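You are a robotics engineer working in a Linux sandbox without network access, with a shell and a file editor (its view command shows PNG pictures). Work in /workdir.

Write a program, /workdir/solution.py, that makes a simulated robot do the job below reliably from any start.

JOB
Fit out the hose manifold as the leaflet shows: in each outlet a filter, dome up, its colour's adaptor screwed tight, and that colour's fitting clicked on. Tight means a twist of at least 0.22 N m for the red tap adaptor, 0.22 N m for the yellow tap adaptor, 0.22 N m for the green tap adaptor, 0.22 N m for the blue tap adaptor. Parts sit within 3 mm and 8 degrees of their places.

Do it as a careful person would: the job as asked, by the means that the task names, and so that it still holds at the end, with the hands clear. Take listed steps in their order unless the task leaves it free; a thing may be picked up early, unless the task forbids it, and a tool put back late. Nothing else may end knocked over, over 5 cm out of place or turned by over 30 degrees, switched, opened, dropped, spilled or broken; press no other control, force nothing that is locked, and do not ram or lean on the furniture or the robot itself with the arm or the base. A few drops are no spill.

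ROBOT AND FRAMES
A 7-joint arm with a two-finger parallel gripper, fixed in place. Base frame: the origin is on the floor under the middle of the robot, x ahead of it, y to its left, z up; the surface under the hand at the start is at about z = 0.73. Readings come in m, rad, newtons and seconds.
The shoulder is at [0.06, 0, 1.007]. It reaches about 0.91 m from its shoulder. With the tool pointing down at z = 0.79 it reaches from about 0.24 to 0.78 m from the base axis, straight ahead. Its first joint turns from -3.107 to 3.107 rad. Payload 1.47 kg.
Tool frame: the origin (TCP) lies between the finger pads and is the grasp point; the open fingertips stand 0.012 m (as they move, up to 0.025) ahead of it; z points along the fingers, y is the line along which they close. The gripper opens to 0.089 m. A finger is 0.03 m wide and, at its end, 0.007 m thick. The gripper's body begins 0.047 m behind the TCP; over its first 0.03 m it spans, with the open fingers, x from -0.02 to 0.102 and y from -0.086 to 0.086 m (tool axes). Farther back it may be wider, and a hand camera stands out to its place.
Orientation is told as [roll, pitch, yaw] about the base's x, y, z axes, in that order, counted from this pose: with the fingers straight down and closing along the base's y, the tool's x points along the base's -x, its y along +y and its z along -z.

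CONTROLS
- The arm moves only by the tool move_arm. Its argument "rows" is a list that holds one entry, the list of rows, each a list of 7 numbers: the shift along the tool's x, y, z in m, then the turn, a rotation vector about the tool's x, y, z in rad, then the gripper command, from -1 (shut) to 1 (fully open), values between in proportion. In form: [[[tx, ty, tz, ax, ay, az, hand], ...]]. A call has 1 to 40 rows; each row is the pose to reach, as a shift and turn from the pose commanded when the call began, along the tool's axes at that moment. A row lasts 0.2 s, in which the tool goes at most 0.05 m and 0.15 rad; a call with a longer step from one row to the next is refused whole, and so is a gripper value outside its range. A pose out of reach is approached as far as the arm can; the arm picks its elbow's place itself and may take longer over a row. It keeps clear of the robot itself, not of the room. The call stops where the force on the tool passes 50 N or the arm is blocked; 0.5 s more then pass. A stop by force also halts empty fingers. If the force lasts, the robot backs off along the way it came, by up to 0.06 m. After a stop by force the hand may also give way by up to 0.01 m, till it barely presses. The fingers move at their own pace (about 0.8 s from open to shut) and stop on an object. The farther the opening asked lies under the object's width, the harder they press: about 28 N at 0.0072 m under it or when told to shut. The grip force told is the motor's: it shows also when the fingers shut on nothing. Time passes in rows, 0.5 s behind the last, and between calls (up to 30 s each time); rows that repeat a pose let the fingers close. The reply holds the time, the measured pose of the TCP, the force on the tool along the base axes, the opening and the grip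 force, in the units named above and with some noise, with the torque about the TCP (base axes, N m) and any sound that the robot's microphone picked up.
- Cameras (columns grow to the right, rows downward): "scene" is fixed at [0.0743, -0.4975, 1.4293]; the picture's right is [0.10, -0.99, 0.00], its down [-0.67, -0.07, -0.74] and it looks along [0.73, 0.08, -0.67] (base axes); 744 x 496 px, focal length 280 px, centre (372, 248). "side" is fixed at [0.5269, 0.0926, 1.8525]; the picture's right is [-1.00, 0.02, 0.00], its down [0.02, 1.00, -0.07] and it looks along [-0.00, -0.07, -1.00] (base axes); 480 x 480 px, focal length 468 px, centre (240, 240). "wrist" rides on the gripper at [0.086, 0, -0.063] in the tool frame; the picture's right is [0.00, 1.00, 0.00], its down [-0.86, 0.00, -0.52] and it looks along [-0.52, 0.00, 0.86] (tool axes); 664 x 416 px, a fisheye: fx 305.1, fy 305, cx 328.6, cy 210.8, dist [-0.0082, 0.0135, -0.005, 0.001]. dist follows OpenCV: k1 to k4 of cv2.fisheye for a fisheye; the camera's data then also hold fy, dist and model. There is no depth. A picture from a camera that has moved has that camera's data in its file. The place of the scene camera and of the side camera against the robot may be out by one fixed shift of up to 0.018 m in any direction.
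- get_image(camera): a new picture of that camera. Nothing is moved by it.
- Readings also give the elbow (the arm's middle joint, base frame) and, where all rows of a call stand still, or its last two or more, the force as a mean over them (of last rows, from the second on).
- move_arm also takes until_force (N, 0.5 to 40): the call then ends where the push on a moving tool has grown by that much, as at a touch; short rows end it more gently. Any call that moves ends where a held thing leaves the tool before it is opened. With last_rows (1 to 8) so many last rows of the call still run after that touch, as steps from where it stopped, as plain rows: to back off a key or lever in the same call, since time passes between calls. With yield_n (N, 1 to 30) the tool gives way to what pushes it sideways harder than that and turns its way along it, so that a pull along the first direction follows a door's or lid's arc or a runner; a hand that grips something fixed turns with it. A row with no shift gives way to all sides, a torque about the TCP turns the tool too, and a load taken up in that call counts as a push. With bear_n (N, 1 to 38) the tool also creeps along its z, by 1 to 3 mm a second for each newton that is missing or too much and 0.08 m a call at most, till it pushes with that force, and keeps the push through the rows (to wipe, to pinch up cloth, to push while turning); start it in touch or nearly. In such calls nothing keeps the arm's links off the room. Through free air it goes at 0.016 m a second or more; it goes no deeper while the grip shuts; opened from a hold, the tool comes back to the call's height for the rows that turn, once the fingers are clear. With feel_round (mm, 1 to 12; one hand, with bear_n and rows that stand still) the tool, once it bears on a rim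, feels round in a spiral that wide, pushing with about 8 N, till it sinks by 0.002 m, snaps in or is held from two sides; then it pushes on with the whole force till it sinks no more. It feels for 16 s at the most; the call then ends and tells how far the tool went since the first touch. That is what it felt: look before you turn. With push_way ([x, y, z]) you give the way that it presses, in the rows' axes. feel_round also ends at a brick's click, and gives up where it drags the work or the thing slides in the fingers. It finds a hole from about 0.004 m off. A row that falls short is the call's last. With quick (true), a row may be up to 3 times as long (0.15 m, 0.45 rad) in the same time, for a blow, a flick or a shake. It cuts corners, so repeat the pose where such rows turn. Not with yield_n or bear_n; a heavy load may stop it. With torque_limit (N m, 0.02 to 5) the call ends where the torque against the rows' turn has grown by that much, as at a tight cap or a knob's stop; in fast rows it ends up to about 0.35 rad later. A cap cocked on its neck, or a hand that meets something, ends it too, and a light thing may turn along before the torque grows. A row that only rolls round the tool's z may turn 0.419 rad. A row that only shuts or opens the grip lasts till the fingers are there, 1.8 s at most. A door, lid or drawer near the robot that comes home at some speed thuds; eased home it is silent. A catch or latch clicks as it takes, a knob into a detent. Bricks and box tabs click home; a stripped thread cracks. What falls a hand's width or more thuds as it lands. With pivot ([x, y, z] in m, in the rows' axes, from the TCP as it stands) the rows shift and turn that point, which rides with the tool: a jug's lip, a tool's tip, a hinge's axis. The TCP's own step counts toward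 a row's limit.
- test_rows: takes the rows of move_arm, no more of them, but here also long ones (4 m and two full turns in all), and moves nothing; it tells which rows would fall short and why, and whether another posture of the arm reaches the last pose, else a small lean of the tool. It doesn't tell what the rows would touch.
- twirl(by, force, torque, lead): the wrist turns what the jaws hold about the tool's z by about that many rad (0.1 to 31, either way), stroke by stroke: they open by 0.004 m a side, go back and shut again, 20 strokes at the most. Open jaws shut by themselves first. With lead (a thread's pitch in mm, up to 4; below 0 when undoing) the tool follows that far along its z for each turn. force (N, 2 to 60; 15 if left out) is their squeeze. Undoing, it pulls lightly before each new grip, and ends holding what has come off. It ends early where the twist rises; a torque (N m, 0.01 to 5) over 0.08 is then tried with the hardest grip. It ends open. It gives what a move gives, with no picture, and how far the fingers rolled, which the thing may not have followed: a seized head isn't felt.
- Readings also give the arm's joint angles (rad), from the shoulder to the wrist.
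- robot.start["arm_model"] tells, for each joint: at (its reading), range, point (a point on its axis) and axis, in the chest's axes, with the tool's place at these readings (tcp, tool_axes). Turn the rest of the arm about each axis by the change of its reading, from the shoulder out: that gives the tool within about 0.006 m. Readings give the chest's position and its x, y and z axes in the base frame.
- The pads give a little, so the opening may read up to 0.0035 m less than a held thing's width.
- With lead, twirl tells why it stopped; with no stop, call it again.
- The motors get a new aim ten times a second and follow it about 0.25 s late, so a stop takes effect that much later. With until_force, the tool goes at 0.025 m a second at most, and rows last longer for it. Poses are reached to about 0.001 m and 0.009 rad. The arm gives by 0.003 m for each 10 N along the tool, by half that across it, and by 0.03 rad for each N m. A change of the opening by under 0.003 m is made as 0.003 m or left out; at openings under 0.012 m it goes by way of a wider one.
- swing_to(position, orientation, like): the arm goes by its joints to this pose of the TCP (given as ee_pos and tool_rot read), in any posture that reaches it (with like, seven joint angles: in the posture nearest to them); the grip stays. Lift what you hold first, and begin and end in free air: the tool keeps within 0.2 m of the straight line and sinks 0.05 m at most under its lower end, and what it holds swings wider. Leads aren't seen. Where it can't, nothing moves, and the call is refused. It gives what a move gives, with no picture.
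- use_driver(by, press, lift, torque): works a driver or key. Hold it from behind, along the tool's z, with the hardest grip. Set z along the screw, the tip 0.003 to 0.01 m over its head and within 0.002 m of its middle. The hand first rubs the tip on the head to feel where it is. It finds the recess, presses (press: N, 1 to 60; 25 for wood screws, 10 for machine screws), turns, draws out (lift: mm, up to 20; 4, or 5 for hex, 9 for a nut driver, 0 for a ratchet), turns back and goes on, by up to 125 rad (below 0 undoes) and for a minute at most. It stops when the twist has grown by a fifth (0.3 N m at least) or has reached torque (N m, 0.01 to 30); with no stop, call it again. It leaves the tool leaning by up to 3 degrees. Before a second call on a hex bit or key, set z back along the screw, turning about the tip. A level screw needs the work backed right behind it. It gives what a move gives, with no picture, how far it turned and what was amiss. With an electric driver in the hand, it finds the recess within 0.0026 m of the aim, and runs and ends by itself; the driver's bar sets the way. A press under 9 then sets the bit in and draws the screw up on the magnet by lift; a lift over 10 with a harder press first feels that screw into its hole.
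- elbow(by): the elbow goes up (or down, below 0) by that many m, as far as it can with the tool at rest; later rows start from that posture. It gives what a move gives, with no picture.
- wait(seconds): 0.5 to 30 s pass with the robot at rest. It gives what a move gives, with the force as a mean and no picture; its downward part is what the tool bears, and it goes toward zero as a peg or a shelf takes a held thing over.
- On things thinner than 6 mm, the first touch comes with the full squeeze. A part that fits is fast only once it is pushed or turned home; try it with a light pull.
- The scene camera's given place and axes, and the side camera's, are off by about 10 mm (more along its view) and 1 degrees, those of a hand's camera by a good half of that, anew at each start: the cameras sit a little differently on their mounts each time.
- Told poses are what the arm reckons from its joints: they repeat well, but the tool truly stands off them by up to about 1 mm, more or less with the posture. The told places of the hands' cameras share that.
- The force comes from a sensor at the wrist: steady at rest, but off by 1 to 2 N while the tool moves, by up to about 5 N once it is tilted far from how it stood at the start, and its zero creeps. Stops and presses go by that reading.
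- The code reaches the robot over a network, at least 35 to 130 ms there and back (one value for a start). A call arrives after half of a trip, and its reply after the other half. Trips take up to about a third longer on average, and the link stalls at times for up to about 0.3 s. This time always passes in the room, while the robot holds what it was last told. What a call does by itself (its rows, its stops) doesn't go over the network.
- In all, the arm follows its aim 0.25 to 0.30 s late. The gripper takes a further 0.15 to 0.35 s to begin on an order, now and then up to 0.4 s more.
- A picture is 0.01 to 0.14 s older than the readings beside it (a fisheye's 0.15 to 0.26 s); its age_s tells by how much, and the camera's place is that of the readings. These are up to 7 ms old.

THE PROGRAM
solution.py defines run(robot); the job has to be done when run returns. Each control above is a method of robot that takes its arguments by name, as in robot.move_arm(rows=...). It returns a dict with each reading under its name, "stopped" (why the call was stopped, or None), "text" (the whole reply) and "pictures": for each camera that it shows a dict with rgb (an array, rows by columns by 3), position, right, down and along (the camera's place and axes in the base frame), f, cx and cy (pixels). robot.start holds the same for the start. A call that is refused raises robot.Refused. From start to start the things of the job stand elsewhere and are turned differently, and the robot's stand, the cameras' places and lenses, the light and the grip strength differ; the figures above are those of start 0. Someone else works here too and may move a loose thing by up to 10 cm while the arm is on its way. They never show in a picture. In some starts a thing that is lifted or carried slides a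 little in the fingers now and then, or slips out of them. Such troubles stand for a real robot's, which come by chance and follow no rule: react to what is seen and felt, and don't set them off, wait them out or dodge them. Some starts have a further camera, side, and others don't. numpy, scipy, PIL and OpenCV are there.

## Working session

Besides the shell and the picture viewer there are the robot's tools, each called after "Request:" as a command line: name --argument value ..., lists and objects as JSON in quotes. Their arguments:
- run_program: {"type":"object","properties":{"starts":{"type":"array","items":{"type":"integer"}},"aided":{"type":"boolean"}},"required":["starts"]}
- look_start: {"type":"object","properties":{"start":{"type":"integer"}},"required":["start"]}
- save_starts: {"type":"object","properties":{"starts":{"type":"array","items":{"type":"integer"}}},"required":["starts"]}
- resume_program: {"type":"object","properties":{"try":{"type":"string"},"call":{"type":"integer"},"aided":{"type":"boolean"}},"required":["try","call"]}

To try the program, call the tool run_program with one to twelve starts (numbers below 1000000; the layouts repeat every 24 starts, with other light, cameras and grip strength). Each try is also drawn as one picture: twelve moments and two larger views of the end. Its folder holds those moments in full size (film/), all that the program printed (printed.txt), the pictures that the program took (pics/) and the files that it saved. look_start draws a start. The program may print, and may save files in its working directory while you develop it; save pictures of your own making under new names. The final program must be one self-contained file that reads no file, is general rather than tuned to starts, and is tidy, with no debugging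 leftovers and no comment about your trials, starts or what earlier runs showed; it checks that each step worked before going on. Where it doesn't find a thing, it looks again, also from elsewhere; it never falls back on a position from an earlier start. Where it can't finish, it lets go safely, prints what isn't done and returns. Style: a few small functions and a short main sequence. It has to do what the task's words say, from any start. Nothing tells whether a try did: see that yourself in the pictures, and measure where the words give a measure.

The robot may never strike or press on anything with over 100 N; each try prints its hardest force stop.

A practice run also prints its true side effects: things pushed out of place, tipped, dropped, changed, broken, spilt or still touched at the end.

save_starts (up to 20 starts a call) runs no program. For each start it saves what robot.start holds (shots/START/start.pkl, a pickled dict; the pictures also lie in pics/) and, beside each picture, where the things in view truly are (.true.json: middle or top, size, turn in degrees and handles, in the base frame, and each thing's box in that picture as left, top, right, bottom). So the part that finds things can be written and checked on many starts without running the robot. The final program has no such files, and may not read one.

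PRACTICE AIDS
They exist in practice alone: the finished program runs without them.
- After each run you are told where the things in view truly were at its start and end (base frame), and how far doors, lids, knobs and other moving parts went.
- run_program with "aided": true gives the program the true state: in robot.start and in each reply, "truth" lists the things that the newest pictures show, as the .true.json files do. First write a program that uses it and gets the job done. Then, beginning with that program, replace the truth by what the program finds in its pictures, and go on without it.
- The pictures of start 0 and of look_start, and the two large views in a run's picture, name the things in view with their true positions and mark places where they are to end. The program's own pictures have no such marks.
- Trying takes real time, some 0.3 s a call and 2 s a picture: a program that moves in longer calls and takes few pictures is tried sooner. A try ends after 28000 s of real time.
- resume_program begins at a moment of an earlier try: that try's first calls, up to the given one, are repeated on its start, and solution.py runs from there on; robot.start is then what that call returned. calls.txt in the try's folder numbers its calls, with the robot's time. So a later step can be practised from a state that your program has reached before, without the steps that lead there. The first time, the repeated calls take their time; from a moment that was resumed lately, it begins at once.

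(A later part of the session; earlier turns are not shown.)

Request:
run_program --starts '[0,1,3,5]'

```text
start 0: the program ran to its end; ended at 2376 s after 1326 calls; force stops 0; side effects: none; picture: runs/012_start0/film.png
truly, at the start (base frame, m): hose manifold middle [0.583, 0.274, 0.771], turned 96.0 degrees; filter washer middle [0.748, 0.1, 0.749], turned 78.0 degrees; filter washer middle [0.714, -0.26, 0.749], turned 167.0 degrees; filter washer middle [0.472, 0.029, 0.749], turned -48.0 degrees; filter washer middle [0.475, -0.149, 0.749], turned -144.0 degrees; red tap adaptor middle [0.536, -0.259, 0.76], turned -165.0 degrees; red hose coupler middle [0.713, -0.051, 0.758], turned -164.0 degrees; yellow tap adaptor middle [0.639, -0.008, 0.76], turned 117.0 degrees; yellow drip reducer middle [0.683, -0.421, 0.758], turned -157.0 degrees; green tap adaptor middle [0.707, -0.211, 0.76], turned 174.0 degrees; green end stop middle [0.682, 0.351, 0.758], turned 119.0 degrees; blue tap adaptor middle [0.748, -0.106, 0.76], turned 119.0 degrees; blue hose coupler middle [0.743, -0.371, 0.758], turned -144.0 degrees; hose manifold board middle [0.619, -0.034, 0.736], turned -89.0 degrees
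truly, at the end (base frame, m): hose manifold middle [0.584, 0.216, 0.771], turned 97.0 degrees; filter washer middle [0.58, 0.253, 0.795], turned 38.0 degrees; filter washer middle [0.571, 0.323, 0.795], turned -116.0 degrees; filter washer middle [0.598, 0.114, 0.795], turned -48.0 degrees; filter washer middle [0.589, 0.184, 0.795], turned -122.0 degrees; red tap adaptor middle [0.597, 0.114, 0.814], turned -108.0 degrees; red hose coupler middle [0.713, -0.052, 0.758], turned -164.0 degrees; yellow tap adaptor middle [0.588, 0.184, 0.814], turned 134.0 degrees; yellow drip reducer middle [0.683, -0.421, 0.758], turned -157.0 degrees; green tap adaptor middle [0.579, 0.253, 0.814], turned 90.0 degrees; green end stop middle [0.683, 0.351, 0.758], turned 119.0 degrees; blue tap adaptor middle [0.57, 0.323, 0.82], turned -26.0 degrees; blue hose coupler middle [0.743, -0.371, 0.758], turned -144.0 degrees; hose manifold board middle [0.619, -0.034, 0.736], turned -89.0 degrees
red outlet, adaptor: the adaptor caught on the outlet's rim
red outlet, adaptor: the adaptor caught on the outlet's rim
red outlet, adaptor: the adaptor caught on the outlet's rim
red outlet, adaptor: the adaptor caught on the outlet's rim
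yellow outlet, adaptor: the yellow adaptor has turned in the fingers
yellow outlet, adaptor: the yellow adaptor has turned in the fingers
yellow outlet, adaptor: the adaptor caught on the outlet's rim
yellow outlet, adaptor: the adaptor caught on the outlet's rim
yellow outlet, adaptor: the adaptor caught on the outlet's rim
yellow outlet, adaptor: the adaptor caught on the outlet's rim
green outlet, adaptor: the adaptor caught on the outlet's rim
green outlet, adaptor: the adaptor caught on the outlet's rim
green outlet, adaptor: the adaptor caught on the outlet's rim
green outlet, adaptor: the adaptor caught on the outlet's rim
blue outlet, adaptor: the adaptor caught on the outlet's rim
blue outlet, adaptor: the adaptor caught on the outlet's rim
blue outlet, adaptor: the adaptor caught on the outlet's rim
blue outlet, adaptor: the adaptor caught on the outlet's rim
blue outlet, adaptor: the adaptor caught on the outlet's rim
blue outlet, adaptor: the adaptor caught on the outlet's rim
blue outlet, adaptor: the adaptor caught on the outlet's rim
blue outlet, adaptor: the adaptor caught on the outlet's rim
Stopped, as it was tried eight times. Not done: adaptor (blue outlet), coupler (red outlet), reducer (yellow outlet), end stop (green outlet), coupler (blue outlet)

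start 1: the program ran to its end; ended at 2888 s after 1672 calls; force stops 0; side effects: none; picture: runs/012_start1/film.png
truly, at the start (base frame, m): hose manifold middle [0.503, 0.014, 0.771], turned 116.0 degrees; filter washer middle [0.813, 0.313, 0.737], turned 167.0 degrees; filter washer middle [0.548, -0.193, 0.749], turned 26.0 degrees; filter washer middle [0.767, -0.122, 0.749], turned -55.0 degrees; filter washer middle [0.72, 0.116, 0.749], turned -170.0 degrees; red tap adaptor middle [0.637, -0.277, 0.76], turned -102.0 degrees; red hose coupler middle [0.662, 0.199, 0.758], turned -96.0 degrees; yellow tap adaptor middle [0.555, 0.263, 0.76], turned -93.0 degrees; yellow drip reducer middle [0.781, -0.308, 0.758], turned 118.0 degrees; green tap adaptor middle [0.572, -0.256, 0.76], turned -93.0 degrees; green end stop middle [0.636, 0.356, 0.758], turned 14.0 degrees; blue tap adaptor middle [0.717, 0.013, 0.76], turned 157.0 degrees; blue hose coupler middle [0.714, -0.198, 0.758], turned 123.0 degrees; hose manifold board middle [0.638, 0.035, 0.736], turned -90.0 degrees
truly, at the end (base frame, m): hose manifold middle [0.538, 0.015, 0.771], turned 104.0 degrees; filter washer middle [0.513, 0.12, 0.795], turned 179.0 degrees; filter washer middle [0.563, -0.084, 0.795], turned 25.0 degrees; filter washer middle [0.53, 0.052, 0.795], turned 17.0 degrees; filter washer middle [0.547, -0.016, 0.795], turned -159.0 degrees; red tap adaptor middle [0.562, -0.085, 0.814], turned -136.0 degrees; red hose coupler middle [0.562, -0.085, 0.842], turned 117.0 degrees; yellow tap adaptor middle [0.546, -0.017, 0.814], turned -164.0 degrees; yellow drip reducer middle [0.546, -0.017, 0.843], turned 61.0 degrees; green tap adaptor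 middle [0.529, 0.051, 0.814], turned -121.0 degrees; green end stop middle [0.529, 0.051, 0.833], turned -1.0 degrees; blue tap adaptor middle [0.512, 0.119, 0.814], turned -109.0 degrees; blue hose coupler middle [0.512, 0.119, 0.842], turned -70.0 degrees; hose manifold board middle [0.638, 0.035, 0.736], turned -90.0 degrees
red outlet, adaptor: the adaptor caught on the outlet's rim
red outlet, adaptor: the adaptor caught on the outlet's rim
red outlet, adaptor: the adaptor caught on the outlet's rim
red outlet, adaptor: the adaptor caught on the outlet's rim
red outlet, adaptor: the adaptor caught on the outlet's rim
red outlet, adaptor: the adaptor caught on the outlet's rim
yellow outlet, adaptor: the adaptor caught on the outlet's rim
green outlet, adaptor: the adaptor caught on the outlet's rim
green outlet, adaptor: the adaptor caught on the outlet's rim
green outlet, adaptor: the adaptor caught on the outlet's rim
green outlet, adaptor: the adaptor caught on the outlet's rim
green outlet, adaptor: the adaptor caught on the outlet's rim
green outlet, adaptor: the adaptor caught on the outlet's rim
blue outlet, adaptor: the adaptor caught on the outlet's rim
blue outlet, adaptor: the adaptor caught on the outlet's rim
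blue outlet, adaptor: the adaptor caught on the outlet's rim
blue outlet, adaptor: the adaptor caught on the outlet's rim
blue outlet, adaptor: the adaptor caught on the outlet's rim
blue outlet, adaptor: the adaptor caught on the outlet's rim
yellow outlet, reducer: the yellow reducer caught on the adaptor
yellow outlet, reducer: the yellow reducer caught on the adaptor
All four outlets are fitted out.

start 3: the program ran to its end; ended at 739 s after 492 calls; force stops 0; side effects: none; picture: runs/012_start3/film.png
truly, at the start (base frame, m): hose manifold middle [0.466, 0.047, 0.771], turned 94.0 degrees; filter washer middle [0.717, 0.145, 0.749], turned 121.0 degrees; filter washer middle [0.63, 0.03, 0.749], turned 120.0 degrees; filter washer middle [0.579, -0.334, 0.749], turned 150.0 degrees; filter washer middle [0.621, -0.074, 0.749], turned -93.0 degrees; red tap adaptor middle [0.733, -0.058, 0.76], turned -160.0 degrees; red hose coupler middle [0.611, 0.32, 0.758], turned 83.0 degrees; yellow tap adaptor middle [0.58, 0.261, 0.76], turned 129.0 degrees; yellow drip reducer middle [0.498, -0.189, 0.758], turned -151.0 degrees; green tap adaptor middle [0.762, -0.361, 0.76], turned -139.0 degrees; green end stop middle [0.767, 0.018, 0.758], turned 149.0 degrees; blue tap adaptor middle [0.718, 0.086, 0.76], turned -153.0 degrees; blue hose coupler middle [0.676, 0.015, 0.758], turned -178.0 degrees; hose manifold board middle [0.622, 0.001, 0.736], turned -92.0 degrees
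truly, at the end (base frame, m): hose manifold middle [0.498, 0.047, 0.771], turned 86.0 degrees; filter washer middle [0.5, 0.083, 0.801], turned 100.0 degrees; filter washer middle [0.492, -0.057, 0.795], turned 118.0 degrees; filter washer middle [0.497, 0.013, 0.795], turned 176.0 degrees; filter washer middle [0.508, 0.081, 0.815], turned 130.0 degrees; red tap adaptor middle [0.733, -0.058, 0.76], turned -160.0 degrees; red hose coupler middle [0.611, 0.32, 0.758], turned 83.0 degrees; yellow tap adaptor middle [0.58, 0.261, 0.76], turned 129.0 degrees; yellow drip reducer middle [0.498, -0.189, 0.758], turned -151.0 degrees; green tap adaptor middle [0.762, -0.361, 0.76], turned -139.0 degrees; green end stop middle [0.767, 0.018, 0.758], turned 149.0 degrees; blue tap adaptor middle [0.718, 0.086, 0.76], turned -153.0 degrees; blue hose coupler middle [0.676, 0.015, 0.758], turned -178.0 degrees; hose manifold board middle [0.622, 0.001, 0.736], turned -92.0 degrees
red outlet, filter: a move was stopped: the held thing left the tool; the commanded pose is now the measured one
green outlet, filter: the filter is not at its place in the green outlet
green outlet, filter: the filter caught on the outlet's rim
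green outlet, filter: the filter caught on the outlet's rim
green outlet, filter: the filter caught on the outlet's rim
green outlet, filter: the filter caught on the outlet's rim
green outlet, filter: the filter caught on the outlet's rim
green outlet, filter: the filter caught on the outlet's rim
green outlet, filter: the filter caught on the outlet's rim
Stopped, as it was tried eight times. Not done: filter (green outlet), filter (blue outlet), adaptor (red outlet), adaptor (yellow outlet), adaptor (green outlet), adaptor (blue outlet), coupler (red outlet), reducer (yellow outlet), end stop (green outlet), coupler (blue outlet)

start 5: the program ran to its end; ended at 577 s after 366 calls; force stops 0; side effects: none; picture: runs/012_start5/film.png
truly, at the start (base frame, m): hose manifold middle [0.468, -0.016, 0.77], turned -33.0 degrees; filter washer middle [0.727, 0.11, 0.749], turned -159.0 degrees; filter washer middle [0.685, -0.302, 0.749], turned -32.0 degrees; filter washer middle [0.726, 0.191, 0.749], turned -77.0 degrees; filter washer middle [0.74, 0.056, 0.749], turned 179.0 degrees; red tap adaptor middle [0.541, -0.223, 0.76], turned 174.0 degrees; red hose coupler middle [0.684, 0.336, 0.758], turned -140.0 degrees; yellow tap adaptor middle [0.622, 0.272, 0.76], turned 163.0 degrees; yellow drip reducer middle [0.726, -0.388, 0.758], turned -1.0 degrees; green tap adaptor middle [0.678, -0.005, 0.76], turned -160.0 degrees; green end stop middle [0.568, 0.247, 0.758], turned -66.0 degrees; blue tap adaptor middle [0.734, -0.06, 0.76], turned 92.0 degrees; blue hose coupler middle [0.596, -0.301, 0.758], turned -156.0 degrees; hose manifold board middle [0.638, -0.015, 0.736], turned -90.0 degrees
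truly, at the end (base frame, m): hose manifold middle [0.549, 0.004, 0.771], turned -68.0 degrees; filter washer middle [0.51, 0.1, 0.801], turned -142.0 degrees; filter washer middle [0.685, -0.302, 0.749], turned -32.0 degrees; filter washer middle [0.726, 0.191, 0.749], turned -77.0 degrees; filter washer middle [0.515, 0.101, 0.816], turned -12.0 degrees; red tap adaptor middle [0.541, -0.223, 0.76], turned 174.0 degrees; red hose coupler middle [0.684, 0.336, 0.758], turned -140.0 degrees; yellow tap adaptor middle [0.622, 0.272, 0.76], turned 163.0 degrees; yellow drip reducer middle [0.726, -0.388, 0.758], turned -1.0 degrees; green tap adaptor middle [0.678, -0.005, 0.76], turned -160.0 degrees; green end stop middle [0.568, 0.247, 0.758], turned -66.0 degrees; blue tap adaptor middle [0.734, -0.06, 0.76], turned 92.0 degrees; blue hose coupler middle [0.596, -0.301, 0.758], turned -156.0 degrees; hose manifold board middle [0.638, -0.015, 0.736], turned -90.0 degrees
red outlet, filter: the filter is not at its place in the red outlet
red outlet, filter: the filter caught on the outlet's rim
red outlet, filter: the filter caught on the outlet's rim
red outlet, filter: the filter caught on the outlet's rim
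red outlet, filter: the filter caught on the outlet's rim
red outlet, filter: the filter caught on the outlet's rim
red outlet, filter: the filter caught on the outlet's rim
red outlet, filter: the filter caught on the outlet's rim
Stopped, as it was tried eight times. Not done: filter (red outlet), filter (yellow outlet), filter (green outlet), filter (blue outlet), adaptor (red outlet), adaptor (yellow outlet), adaptor (green outlet), adaptor (blue outlet), coupler (red outlet), reducer (yellow outlet), end stop (green outlet), coupler (blue outlet)
```

```bash
cd /workdir/runs; for s in 0 1 3 5; do echo "== $s"; grep -E "^short" 012_start$s/log.txt | awk '{printf "%.1f ", $2*1000}'; echo; grep -E "^put" 012_start$s/log.txt | awk '{printf "%.1f ", $2*1000}'; echo; grep -c REFUSED 012_start$s/log.txt; done; grep -E "^(seat|twirl|top|pull)" 012_start1/log.txt | cut -c1-120; grep -E "^(seat)" 012_start[35]/log.txt| cut -c1-140; grep -m1 -B7 "TROUBLE" 012_start0/log.txt | cut -c1-260;  grep -m9 "^press" 012_start1/log.txt
```

```text
== 0
7.2 7.0 7.2 7.3 13.6 10.9 11.1 10.4 5.8 11.5 12.0 12.2 10.4 5.6 13.2 12.2 12.7 12.7 5.9 13.0 12.7 13.6 12.2 12.7 10.7 11.7 9.9 
-2.5 0.1 0.1 0.1 0.4 1.9 -0.4 2.6 -6.4 -2.1 -0.2 -0.1 -0.1 0.0 -0.7 0.7 0.3 0.6 0.6 -1.0 1.2 0.6 0.9 1.1 0.5 0.9 0.9 
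1
== 1
7.3 6.9 7.1 7.6 12.8 13.7 12.0 11.0 10.7 9.5 6.1 9.2 5.6 11.6 12.1 12.7 12.7 10.9 10.2 6.3 12.8 12.4 12.7 12.8 12.2 10.1 7.6 -0.6 15.1 14.9 0.5 1.0 0.3 
-1.0 0.0 0.0 0.4 0.5 0.6 0.7 0.6 0.4 -1.2 0.0 -1.5 0.3 0.8 0.4 0.7 0.4 0.2 -0.7 0.4 0.6 0.6 0.5 0.4 0.5 0.2 0.5 0.4 -0.6 -0.7 0.4 1.1 
1
== 3
6.4 6.7 7.1 16.7 16.1 20.6 16.2 16.6 16.3 16.2 
-4.3 -5.0 -4.9 -1.8 -2.0 -4.4 
0
== 5
6.5 16.1 16.1 15.6 15.7 15.5 15.9 19.7 
-4.1 0.3 -4.3 -3.9 -0.3 -4.3 
0
seat filter [ 0.1774 -1.3885  0.0669] [-0.0034  0.006   1.    ] 0.47 24
seat filter [-0.105  -1.3019  0.022 ] [0.0011 0.0034 1.    ] 0.49 30
seat filter [-0.2907 -1.042   0.4269] [0.0065 0.0001 1.    ] 0.47 36
seat filter [-0.0277 -0.9124  0.374 ] [0.0066 0.0016 1.    ] 0.47 46
twirl 17.994 None
twirl 18.71 the twist at the wrist rose to the torque asked for
seat red adaptor [ 0.1379 -0.244   0.4704] [0.0017 0.0211 0.9998] 0.61 114
twirl 17.994 None
twirl 18.919 the twist at the wrist rose to the torque asked for
seat yellow adaptor [ 0.1041  0.6409 -0.4784] [ 0.0074 -0.0118  0.9999] 0.71 133
twirl 17.994 None
twirl 19.163 the twist at the wrist rose to the torque asked for
seat green adaptor [0.0192 0.0214 0.3321] [0.0066 0.0174 0.9998] 0.67 197
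twirl 17.994 None
twirl 21.712 the twist at the wrist rose to the torque asked for
seat blue adaptor [-0.1875 -0.4573  0.9842] [0.0093 0.032  0.9994] 0.63 261
top 0.0006422752459164238
pull 6.43 0.00010000000000010001
seat red coupler [-0.0687 -1.3261 -0.2264] [0.0075 0.0283 0.9996] 0.54 275
top -0.0003142097736279492
pull 6.78 9.999999999998899e-05
seat yellow reducer [-0.1333  0.108  -1.1998] [-0.0038 -0.0021  1.    ] 0.72 303
top 0.00037536017741546246
pull 6.32 0.0
seat green end stop [-0.1476 -0.2348  0.8358] [-0.0016  0.0009  1.    ] 0.69 309
top 0.0007196714575968821
pull 6.76 -0.000200000000000089
seat blue coupler [ 0.0663 -1.3325  0.4329] [-0.0082  0.0409  0.9991] 0.53 323
012_start3/log.txt:seat filter [-0.7733 -0.7847  0.3143] [ 0.005  -0.0026  1.    ] 0.78 29
012_start3/log.txt:seat filter [-0.3827 -1.0241 -0.1055] [-0.0016 -0.0001  1.    ] 0.71 35
012_start3/log.txt:seat filter [-0.1783 -1.3887 -0.1862] [ 0.0009 -0.0009  1.    ] 0.37 41
012_start5/log.txt:seat filter [-0.166  -0.7167 -1.0305] [-0.0053  0.0033  1.    ] 0.33 23
225 move_arm 4  t 361.9 [ 0.5786 -0.1954  0.8402] w 0.0356 F [-0.2 -0.3 -0.7] g 27.8  
226 swing_to   t 364.2 [0.598  0.1127 0.8697] w 0.0356 F [-0.1 -0.4 -0.4] g 27.6  
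held red adaptor [0.0003 0.     0.0144] [-0.005 -0.    -1.   ] | 2.47 [-0.7291  0.4543  0.0801] 0.00 | 2.32 [-3.5982  0.3066  2.9799] 0.04 52
229 move_arm 1  t 368.1 [0.5978 0.1149 0.8707] w 0.0356 F [-0.1  0.  -0.2] g 28.2  
230 move_arm 6 {'until_force': 5} t 369.9 [0.5981 0.1132 0.8424] w 0.0356 F [-1.2 -0.3  2.5] g 28.0  
231 move_arm 20 {'until_force': 3} t 371.5 [0.5977 0.1132 0.8421] w 0.0356 F [-1.  -0.1  1.2] g 28.1 stopped in row 4: the force on the tool changed by as much as was asked; the commanded pose now lies on the row's line, as far along as the tool got 
short 0.013593714089955133
TROUBLE the adaptor caught on the outlet's rim
press [-2.23  0.18  3.73] 
press [-3.23  0.27  8.25] 
press [-3.64  0.12 12.41] 
press [-3.99  0.89 16.47] 
press [-4.52  0.94 20.66] 
press [-3.76  0.45 23.32] snap
press [-2.57 -0.1   3.96] 
press [-3.59  0.64  8.83] 
press [-3.62  0.43 11.87] 
```

```bash
cd /workdir && ls && wc -l src/* && cat src/a_shapes.py
```

```text
base.py
build.sh
dev.py
dev_hook.py
ed.py
exp1.py
exp2.py
exp3.py
exp4.py
exp5.py
exp6.py
fit1.py
fit2.py
geo.py
lib.py
m0.npy
pics
runs
shots
solution.py
src
start0
t1.py
t2.py
t3.py
t4.py
t5.py
t6.py
t7.py
t8.py
v
vis.py
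  289 src/a_shapes.py
  159 src/b_arm.py
  397 src/c_vision.py
  212 src/d_plan.py
  315 src/e_job.py
  150 src/f_fit.py
 1522 total
"""Fit out the hose manifold: four filters, then four tap adaptors, then four fittings.

The hand camera is calibrated on the manifold, and everything is located by fitting its outline to
the pictures. Parts that lie on their side or far away are first stood up within easy reach.
Lengths are in metres, angles in radians.
"""
from collections import namedtuple

import cv2
import numpy as np
from scipy.optimize import least_squares
from scipy.spatial.transform import Rotation

# ---------------------------------------------------------------- shapes

UP = np.array([0.0, 0.0, 1.0])
TABLE_Z = 0.73
BOARD_SIZE = np.array([0.8, 0.32, 0.012])
LEAFLET_SIZE, LEAFLET_LEAN = np.array([0.15, 0.42, 0.3]), 0.4
COLOURS = ("red", "yellow", "green", "blue")

# The manifold's frame lies under its plate, midway between the outlets; x runs from red to blue.
OUTLET_X = dict(zip(COLOURS, (-0.105, -0.035, 0.035, 0.105)))
PLATE_SIZE = np.array([0.324, 0.09, 0.016])
TAG_Y, TAG_Z, TAG_HALF = -0.033, 0.0165, (0.016, 0.009)
BAR_WIDTH, BAR_TOP = 0.032, 0.047
SEAT_Z, RIM_Z = 0.046, 0.058
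HOLE_R, BORE_R, RIM_R = 0.0077, 0.0143, 0.018

# A part is a stack of sections (from, to, lower radius, upper radius, is grey) and is held by one of them.
# Its profile and its marks are circles (height, radius). Fitted, its foot is at `home` on the manifold.
Kind = namedtuple("Kind", "name sections grip length profile marks home tips")


def make_kind(name, sections, grip, marks, home, tips):
    """All in millimetres; `tips` is how far above the foot the fingertips hold it for fitting."""
    sections = [(*(np.array(s[:4]) / 1000), s[4]) for s in sections]
    profile = np.array(list(dict.fromkeys(c for h0, h1, r0, r1, _ in sections for c in ((h0, r0), (h1, r1)))))
    return Kind(name, sections, sections[grip], profile[-1, 0], profile, np.array(marks) / 1000, home / 1000, tips / 1000)


SLEEVE, SOCKET = [(0, 24, 15.7, 15.7, False), (24, 31, 13.3, 13.3, True)], [(0, 9.6)]
FILTER = make_kind("filter", [(0, 2, 12.4, 12.4, False), (2, 12, 6.9, 6.9, True), (12, 14.8, 6.9, 4.5, True)], 1, [], 46, 5.5)
ADAPTOR = make_kind("adaptor", [(0, 10, 12.6, 12.6, False), (10, 25, 17.6, 17.6, False), (25, 44.5, 7.8, 7.8, False),
                                (44.5, 46.5, 7.8, 5.6, False)], 1, [(0, 8.2), (39.5, 7.8), (41.7, 7.8), (46.5, 4.8)], 48.5, 13)
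COUPLER = make_kind("coupler", SLEEVE + [(31, 48.5, 14.1, 14.1, False), (48.5, 50, 14.1, 12.4, False)],
                    0, SOCKET + [(50, 8.1)], 76, 6)
REDUCER = make_kind("reducer", SLEEVE + [(31, 35, 8, 8, False), (35, 37.5, 8, 3.4, False), (37.5, 52, 3.4, 3.4, False)],
                    0, SOCKET, 76, 6)
END_STOP = make_kind("end stop", [(0, 27, 15.8, 15.8, False), (27, 31.5, 15.8, 12, False)], 0, SOCKET, 76, 6)
FITTING = dict(zip(COLOURS, (COUPLER, REDUCER, END_STOP, COUPLER)))


class Trouble(Exception):
    """A step did not work out."""


def unit(v):
    v = np.asarray(v, float)
    return v / np.maximum(np.linalg.norm(v, axis=-1, keepdims=True), 1e-12)


def rot(vector):
    return Rotation.from_rotvec(vector).as_matrix()


def rotvec(matrix):
    return Rotation.from_matrix(matrix).as_rotvec()


def yawed(angle):
    return rot(np.multiply.outer(angle, UP))


def bearing(vector):
    return np.arctan2(vector[1], vector[0])


def angle_between(a, b):
    return np.arccos(np.clip(np.sum(unit(a) * unit(b), -1), -1, 1))


def turn_onto(a, b):
    """The shortest rotation that takes direction a to direction b."""
    return rot(unit(np.cross(a, b) + [1e-9, 0, 0]) * angle_between(a, b)[..., None])


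def grid(*ranges):
    return np.stack(np.meshgrid(*ranges, indexing="ij"), -1).reshape(-1, len(ranges))


def circle(radius, z, count):
    """Points on a level circle round the z axis, and their tangents."""
    a = np.linspace(0, 2 * np.pi, count, endpoint=False)
    return np.c_[radius * np.cos(a), radius * np.sin(a), 0 * a + z], np.c_[-np.sin(a), np.cos(a), 0 * a]


def rectangle(middle, half, step):
    """Points on the sides of a level rectangle, and their tangents."""
    pieces = []
    for k in (0, 1):
        along, across = np.eye(3)[k], np.eye(3)[1 - k]
        t, side = grid(np.linspace(-0.8, 0.8, int(2 * half[k] / step)) * half[k], [-half[1 - k], half[1 - k]]).T
        pieces.append((middle + np.outer(t, along) + np.outer(side, across), np.tile(along, (len(t), 1))))
    return joined(pieces)


def joined(pieces):
    return tuple(np.concatenate(column) for column in zip(*pieces))


def outside_by(excess):
    """Signed distance to a solid, from how far a point exceeds each of its extents."""
    return np.linalg.norm(np.maximum(excess, 0), axis=-1) + np.minimum(excess.max(-1), 0)


def box_distance(points, middle, size):
    return outside_by(np.abs(points - middle) - np.asarray(size) / 2)


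def cylinder_distance(points, radius, z0, z1):
    return outside_by(np.stack([np.hypot(points[..., 0], points[..., 1]) - radius,
                                np.abs(points[..., 2] - (z0 + z1) / 2) - (z1 - z0) / 2], -1))


class Body:
    """A rigid thing with its origin p and axes R in the base frame."""

    def __init__(self, p, R):
        self.p, self.R = np.array(p, float), np.array(R, float)

    def local(self, points):
        return (points - self.p) @ self.R

    def world(self, points):
        return np.asarray(points) @ self.R.T + self.p

    @property
    def axis(self):
        return self.R[:, 2]

    def hides(self, points, eye):
        """Which of these points (own frame) the body itself hides from the eye."""
        steps = np.arange(0.001, 0.07, 0.0012)[:, None]
        return self.contains(points[:, None] + unit(eye - points)[:, None] * steps).any(1)


class Board(Body):
    """Its origin is the middle of its top."""

    def outline(self, eye):
        return rectangle(np.zeros(3), BOARD_SIZE / 2, 0.012)

    def distance(self, points):
        return box_distance(self.local(points), -UP * BOARD_SIZE / 2, BOARD_SIZE)

    def inset(self, points):
        """How far inside the board's edge the points are, seen from above."""
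        return -outside_by(np.abs(self.local(points)[..., :2]) - BOARD_SIZE[:2] / 2)


class Leaflet(Body):
    """Its origin is the middle of its front foot edge; x points into it, z up its face."""

    def __init__(self, p, R, width):
        super().__init__(p, R)
        self.size = np.array([LEAFLET_SIZE[0], width, LEAFLET_SIZE[2]])

    def distance(self, points):
        return box_distance(self.local(points), self.size * [0.5, 0, 0.5], self.size)

    def hulls(self):
        return [self.world(grid([0, 0.05], np.linspace(-0.5, 0.5, 9) * self.size[1], [0, self.size[2]]))]


class Manifold(Body):
    """The parts fitted to it are given in its own frame."""

    def __init__(self, p, R, fitted=()):
        super().__init__(p, R)
        self.fitted = list(fitted)

    def home(self, kind, colour):
        """A part of that kind as it sits in that outlet, in the manifold's frame."""
        middle = [OUTLET_X[colour], 0, kind.home + kind.length / 2]
        return Part(kind, "black" if kind is FILTER else colour, middle, UP)

    def top(self, x):
        return max([RIM_Z] + [part.p[2] - part.base[2] for part in self.fitted if abs(part.p[0] - x) < 0.02])

    def contains(self, points):
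        solid = box_distance(points, UP * BAR_TOP / 2, [0.27, BAR_WIDTH, BAR_TOP]) < 0
        for x in OUTLET_X.values():
            r, z = np.hypot(points[..., 0] - x, points[..., 1]), points[..., 2]
            solid |= (r < RIM_R - 0.0005) & (z < RIM_Z - 0.001)
            solid &= ~((r < BORE_R) & (z > SEAT_Z - 0.002))
        for part in self.fitted:
            solid |= part.contains(part.local(points))
        return solid

    def outline(self, eye):
        pieces = []
        for x in OUTLET_X.values():
            pieces.append(rectangle(np.array([x, TAG_Y, TAG_Z]), TAG_HALF, 0.003))
            rings = [circle(BORE_R, RIM_Z - 0.0007, 16), circle(RIM_R - 0.0002, RIM_Z - 0.0007, 16), circle(HOLE_R, SEAT_Z, 24)]
            shown = 3 if self.top(x) == RIM_Z else 2 if self.top(x) < RIM_Z + 0.01 else 0
            pieces += [(points + [x, 0, 0], tangents) for points, tangents in rings[:shown]]
        for part in self.fitted:
            if part.kind is not FILTER:
                points, tangents = part.outline(part.local(eye))
                pieces.append((part.world(points[::3]), tangents[::3] @ part.R.T))
        points, tangents = joined(pieces)
        seen = ~self.hides(points, eye)
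        return points[seen], tangents[seen]

    def distance(self, points):
        points = self.local(points)
        solids = [box_distance(points, UP * PLATE_SIZE / 2, PLATE_SIZE),
                  box_distance(points, [-0.015, 0, BAR_TOP / 2], [0.3, BAR_WIDTH, BAR_TOP])]
        solids += [cylinder_distance(points - [x, 0, 0], RIM_R, 0, self.top(x)) for x in OUTLET_X.values()]
        return np.min(solids, 0)

    def hulls(self):
        """Sets of points whose convex hulls cover it."""
        hulls = [grid([x, x + 0.081], [-0.046, 0.046], [0, 0.017]) for x in (-0.162, -0.081, 0, 0.081)]
        hulls += [grid([x, x + 0.077], [-0.02, 0.02], [0, BAR_TOP + 0.002]) for x in (-0.17, -0.093, -0.016, 0.061)]
        hulls += [np.vstack([circle(0.021, z, 10)[0] for z in (0.02, self.top(x) + 0.002)]) + [x, 0, 0]
                  for x in OUTLET_X.values()]
        return [self.world(hull) for hull in hulls]


class Part(Body):
    """Its origin is midway along its axis, which points to the end that is uppermost once fitted."""

    def __init__(self, kind, colour, p, axis):
        super().__init__(p, turn_onto(UP, axis))
        self.kind, self.colour = kind, colour
        self.base = -UP * kind.length / 2

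    def __str__(self):
        return self.kind.name if self.kind is FILTER else f"{self.colour} {self.kind.name}"

    def at(self, p, axis):
        return Part(self.kind, self.colour, p, axis)

    def seen_from(self, frame):
        """This part in the frame's own coordinates."""
        return self.at(frame.local(self.p), self.axis @ frame.R)

    def carried_by(self, frame):
        """This part, given in the frame's coordinates, in the base frame."""
        return self.at(frame.world(self.p), frame.R @ self.axis)

    @property
    def foot(self):
        return self.world(self.base)

    def hulls(self):
        return [self.world(np.vstack([circle(r, h, 24)[0] for h, r in self.kind.profile]) + self.base)]

    def depth(self, axis):
        """How far the part reaches below its middle with its axis that way."""
        h, r = self.kind.profile.T
        return np.max(r * np.hypot(axis[0], axis[1]) - (h + self.base[2]) * axis[2])

    def contains(self, points):
        h, r = self.kind.profile.T
        radius = np.interp(points[..., 2] - self.base[2], h + 1e-8 * np.arange(len(h)), r, left=0, right=0)
        return np.hypot(points[..., 0], points[..., 1]) < radius - 0.0002

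    def outline(self, eye):
        pieces = [circle(r, h, max(10, int(r * 2000))) for h, r in [*self.kind.profile, *self.kind.marks]]
        x, y, z = eye - self.base
        for h0, h1, r0, r1, _ in self.kind.sections:
            slope = (r1 - r0) / (h1 - h0)
            cosine = (r0 + slope * (z - h0)) / max(np.hypot(x, y), 1e-6)
            if abs(cosine) < 1:
                h, a = grid(np.arange(h0 + 0.001, h1, 0.002), np.arctan2(y, x) + np.arccos(cosine) * np.array([-1, 1])).T
                out = np.c_[np.cos(a), np.sin(a), 0 * a]
                pieces.append((out * (r0 + slope * (h - h0))[:, None] + np.outer(h, UP), out * slope + UP))
        points, tangents = joined(pieces)
        seen = ~self.hides(points + self.base, eye)
        return points[seen] + self.base, tangents[seen]

    def distance(self, points):
        points = self.local(points) - self.base
        return np.min([cylinder_distance(points, r0, h0, h1) for h0, h1, r0, _, _ in self.kind.sections], 0)
```

```bash
cd /workdir && cat src/b_arm.py
```

```text
# ---------------------------------------------------------------- arm and gripper

TOOL_DOWN = np.diag([-1.0, 1.0, -1.0])
FULL_OPENING = 0.089
PAD_HALF_WIDTH, PAD_LENGTH = 0.015, 0.038
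CAMERA_AT, CAMERA_SIGHT = np.array([0.086, 0.0, -0.063]), unit([-0.52, 0.0, 0.86])


def fingertip(opening):
    """How far the fingertips stand ahead of the TCP; they swing on links."""
    return np.sqrt(0.055 ** 2 - (opening / 2 - 0.009) ** 2) - 0.0299


def tool_axes(heading, lean=0.0, roll=0.0):
    """Fingers down with the camera toward the heading; a lean lifts the camera's side."""
    return yawed(heading + np.pi) @ TOOL_DOWN @ rot([0, lean, 0]) @ rot([roll, 0, 0])


def hand_spheres(opening):
    """Rows of x, y, z, radius that cover the hand and wrist, in the tool frame."""
    tip, face = fingertip(opening), opening / 2
    side = [(x, face + outer * (0.007 + 0.15 * back), tip - back, 0.0)
            for x, outer, back in grid([-0.015, -0.005, 0.005, 0.015], [0, 1], [0, 0.01, 0.025, 0.04])]
    side += [(0, face + 0.022, tip - 0.06, 0.022), (0, face / 2 + 0.03, -0.065, 0.026), (0, 0.025, -0.095, 0.04),
             (-0.016, 0.03, -0.051, 0.009), (-0.016, 0.01, -0.051, 0.009), (0.016, 0.02, -0.051, 0.009),
             (0.098, 0.014, -0.051, 0.009), (0.075, 0.014, -0.055, 0.012), (0.05, 0.01, -0.08, 0.025)]
    middle = [(0.097, 0, -0.08, 0.028)] + [(0, 0, -z, 0.052) for z in (0.13, 0.17, 0.21, 0.25, 0.29)]
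    return np.vstack([side, np.array(side) * [1, -1, 1, 1], middle])


class Kinematics:
    """The arm's model, worked on many postures at once."""

    def __init__(self, start):
        model, axes, origin = start["arm_model"], np.array(start["chest axes"]), np.array(start["chest position"])
        self.at = np.array(model["at"])
        self.low, self.high = np.array(model["range"]).T
        self.points, self.axes = model["point"] @ axes + origin, unit(model["axis"] @ axes)
        self.tcp, self.tool = model["tcp"] @ axes + origin, rot(rotvec((model["tool_axes"] @ axes).T))
        self.shoulder = self.points[1]

    def forward(self, q):
        """TCP, tool axes, and a point on each joint's axis with that axis."""
        R, shift, points, axes = np.tile(np.eye(3), (len(q), 1, 1)), 0.0, [], []
        for j in range(7):
            points.append(R @ self.points[j] + shift)
            axes.append(R @ self.axes[j])
            R = R @ rot(np.outer(q[:, j] - self.at[j], self.axes[j]))
            shift = points[-1] - R @ self.points[j]
        return R @ self.tcp + shift, R @ self.tool, np.stack(points, 1), np.stack(axes, 1)

    def solve(self, p, R, near=None):
        """Elbow-up postures for these poses, and which of them truly get there."""
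        p, R = np.reshape(p, (-1, 3)), np.reshape(R, (-1, 3, 3))
        q = np.zeros((len(p), 7)) + ([0, 0.3, 0, 1.5, 0, 1.2, 0] if near is None else near)
        if near is None:
            wrist = p - 0.25 * R[:, :, 2] - self.shoulder
            q[:, 0] = np.arctan2(wrist[:, 1], wrist[:, 0])
            rest = self.forward(q)[1].transpose(0, 2, 1) @ R
            q[:, 6] = np.arctan2(rest[:, 1, 0] - rest[:, 0, 1], rest[:, 0, 0] + rest[:, 1, 1])
        for step in range(30):
            tcp, tool, points, axes = self.forward(q)
            error = np.hstack([p - tcp, 0.3 * rotvec(R @ tool.transpose(0, 2, 1))])[..., None]
            Jt = np.concatenate([np.cross(axes, tcp[:, None] - points), 0.3 * axes], 2)
            J, pull = Jt.transpose(0, 2, 1), (q * [0, 0, -0.3, 0, -0.05, 0, 0] * (step < 22))[..., None]
            change = (pull + Jt @ np.linalg.solve(J @ Jt + 2e-4 * np.eye(6), error - J @ pull))[..., 0]
            q = q + change / np.maximum(1, 2 * np.abs(change).max(1, keepdims=True))
            q[:, 6] = (q[:, 6] + np.pi) % (2 * np.pi) - np.pi
            q[:, :6] = np.clip(q[:, :6], np.maximum(self.low + 0.12, [-9, -9, -9, 0.62, -9, -9, -9])[:6], self.high[:6] - 0.15)
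        return q, (np.linalg.norm(error[..., 0], axis=1) < 0.001) & (np.abs(q[:, 6]) < self.high[6] - 0.15)

    def arm_spheres(self, q):
        """Middles and radii of spheres that cover the forearm."""
        _, _, points, axes = self.forward(q)
        elbow, wrist = points[:, 3], points[:, 5]
        middles = [wrist + side * axes[:, 5] for side in (-0.04, 0.04)]
        middles += [wrist + share * (elbow - wrist) for share in (0.2, 0.45, 0.7, 1.0)]
        return np.stack(middles, 1), np.array([0.06, 0.06, 0.08, 0.085, 0.085, 0.08])


class Arm:
    """Moves in the base frame, with the newest readings."""

    def __init__(self, robot):
        self.robot, self.reply = robot, robot.start
        self.model = Kinematics(robot.start)
        self.asked = FULL_OPENING
        self.held, self.heard = None, ""
        self.mount, self.balance = np.zeros(6), np.ones(3, np.float32)

    def call(self, control, **arguments):
        try:
            self.reply = getattr(self.robot, control)(**arguments)
        except self.robot.Refused as refusal:
            raise Trouble(f"{control} was refused: {refusal}") from None
        self.heard += str(self.reply.get("heard", ""))
        return self.reply

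    @property
    def p(self):
        return np.array(self.reply["ee_pos"])

    @property
    def R(self):
        return Rotation.from_euler("xyz", self.reply["tool_rot"]).as_matrix() @ TOOL_DOWN

    @property
    def tool(self):
        return Body(self.p, self.R)

    @property
    def q(self):
        return np.array(self.reply["joint angles"])

    @property
    def opening(self):
        return self.reply["gripper_width"]

    @property
    def gripping(self):
        return self.reply["finger_force"] > 2 and self.opening > self.asked + 0.001

    def rows(self, steps, **options):
        """Runs steps of shift and turn in the tool's axes; tells why they were stopped, if so."""
        hand = float(np.clip(2 * self.asked / FULL_OPENING - 1, -1, 1))
        return self.call("move_arm", rows=[[[*map(float, s), hand] for s in steps]], **options)["stopped"]

    def move(self, p, R=None, step=0.025, turn=0.1, **options):
        """Goes straight to the pose; tells why it was stopped, if so."""
        way = np.r_[(p - self.p) @ self.R, np.zeros(3) if R is None else rotvec(self.R.T @ R)]
        count = min(40, 1 + int(max(np.linalg.norm(way[:3]) / step, np.linalg.norm(way[3:]) / turn)))
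        return self.rows([way * k / count for k in range(1, count + 1)], **options)

    def swing(self, q):
        """Goes to the posture by the joints; where that is refused, row by row along the same way."""
        p, R = self.model.forward(np.linspace(self.q, q, 61)[1:])[:2]
        angles = Rotation.from_matrix(R[-1] @ TOOL_DOWN).as_euler("xyz")
        try:
            return self.call("swing_to", position=p[-1].tolist(), orientation=angles.tolist(), like=q.tolist())["stopped"]
        except Trouble:
            log('REFUSED', self.q, q)
            halves = (slice(0, 30), slice(30, 60))
            stops = (self.rows(np.c_[(p[k] - self.p) @ self.R, rotvec(self.R.T @ R[k])]) for k in halves)
            return next(filter(None, stops), None)

    def grip(self, opening):
        self.asked = opening
        self.rows([np.zeros(6)] * 2)

    def force(self):
        """The force on the tool at rest."""
        return np.array(self.call("wait", seconds=0.5)["mean force"])

    def look(self):
        self.force()
        picture = self.robot.get_image(camera="wrist")["pictures"]["wrist"]
        return View(picture, self.mount, self.balance, self.tool, self.opening)
```

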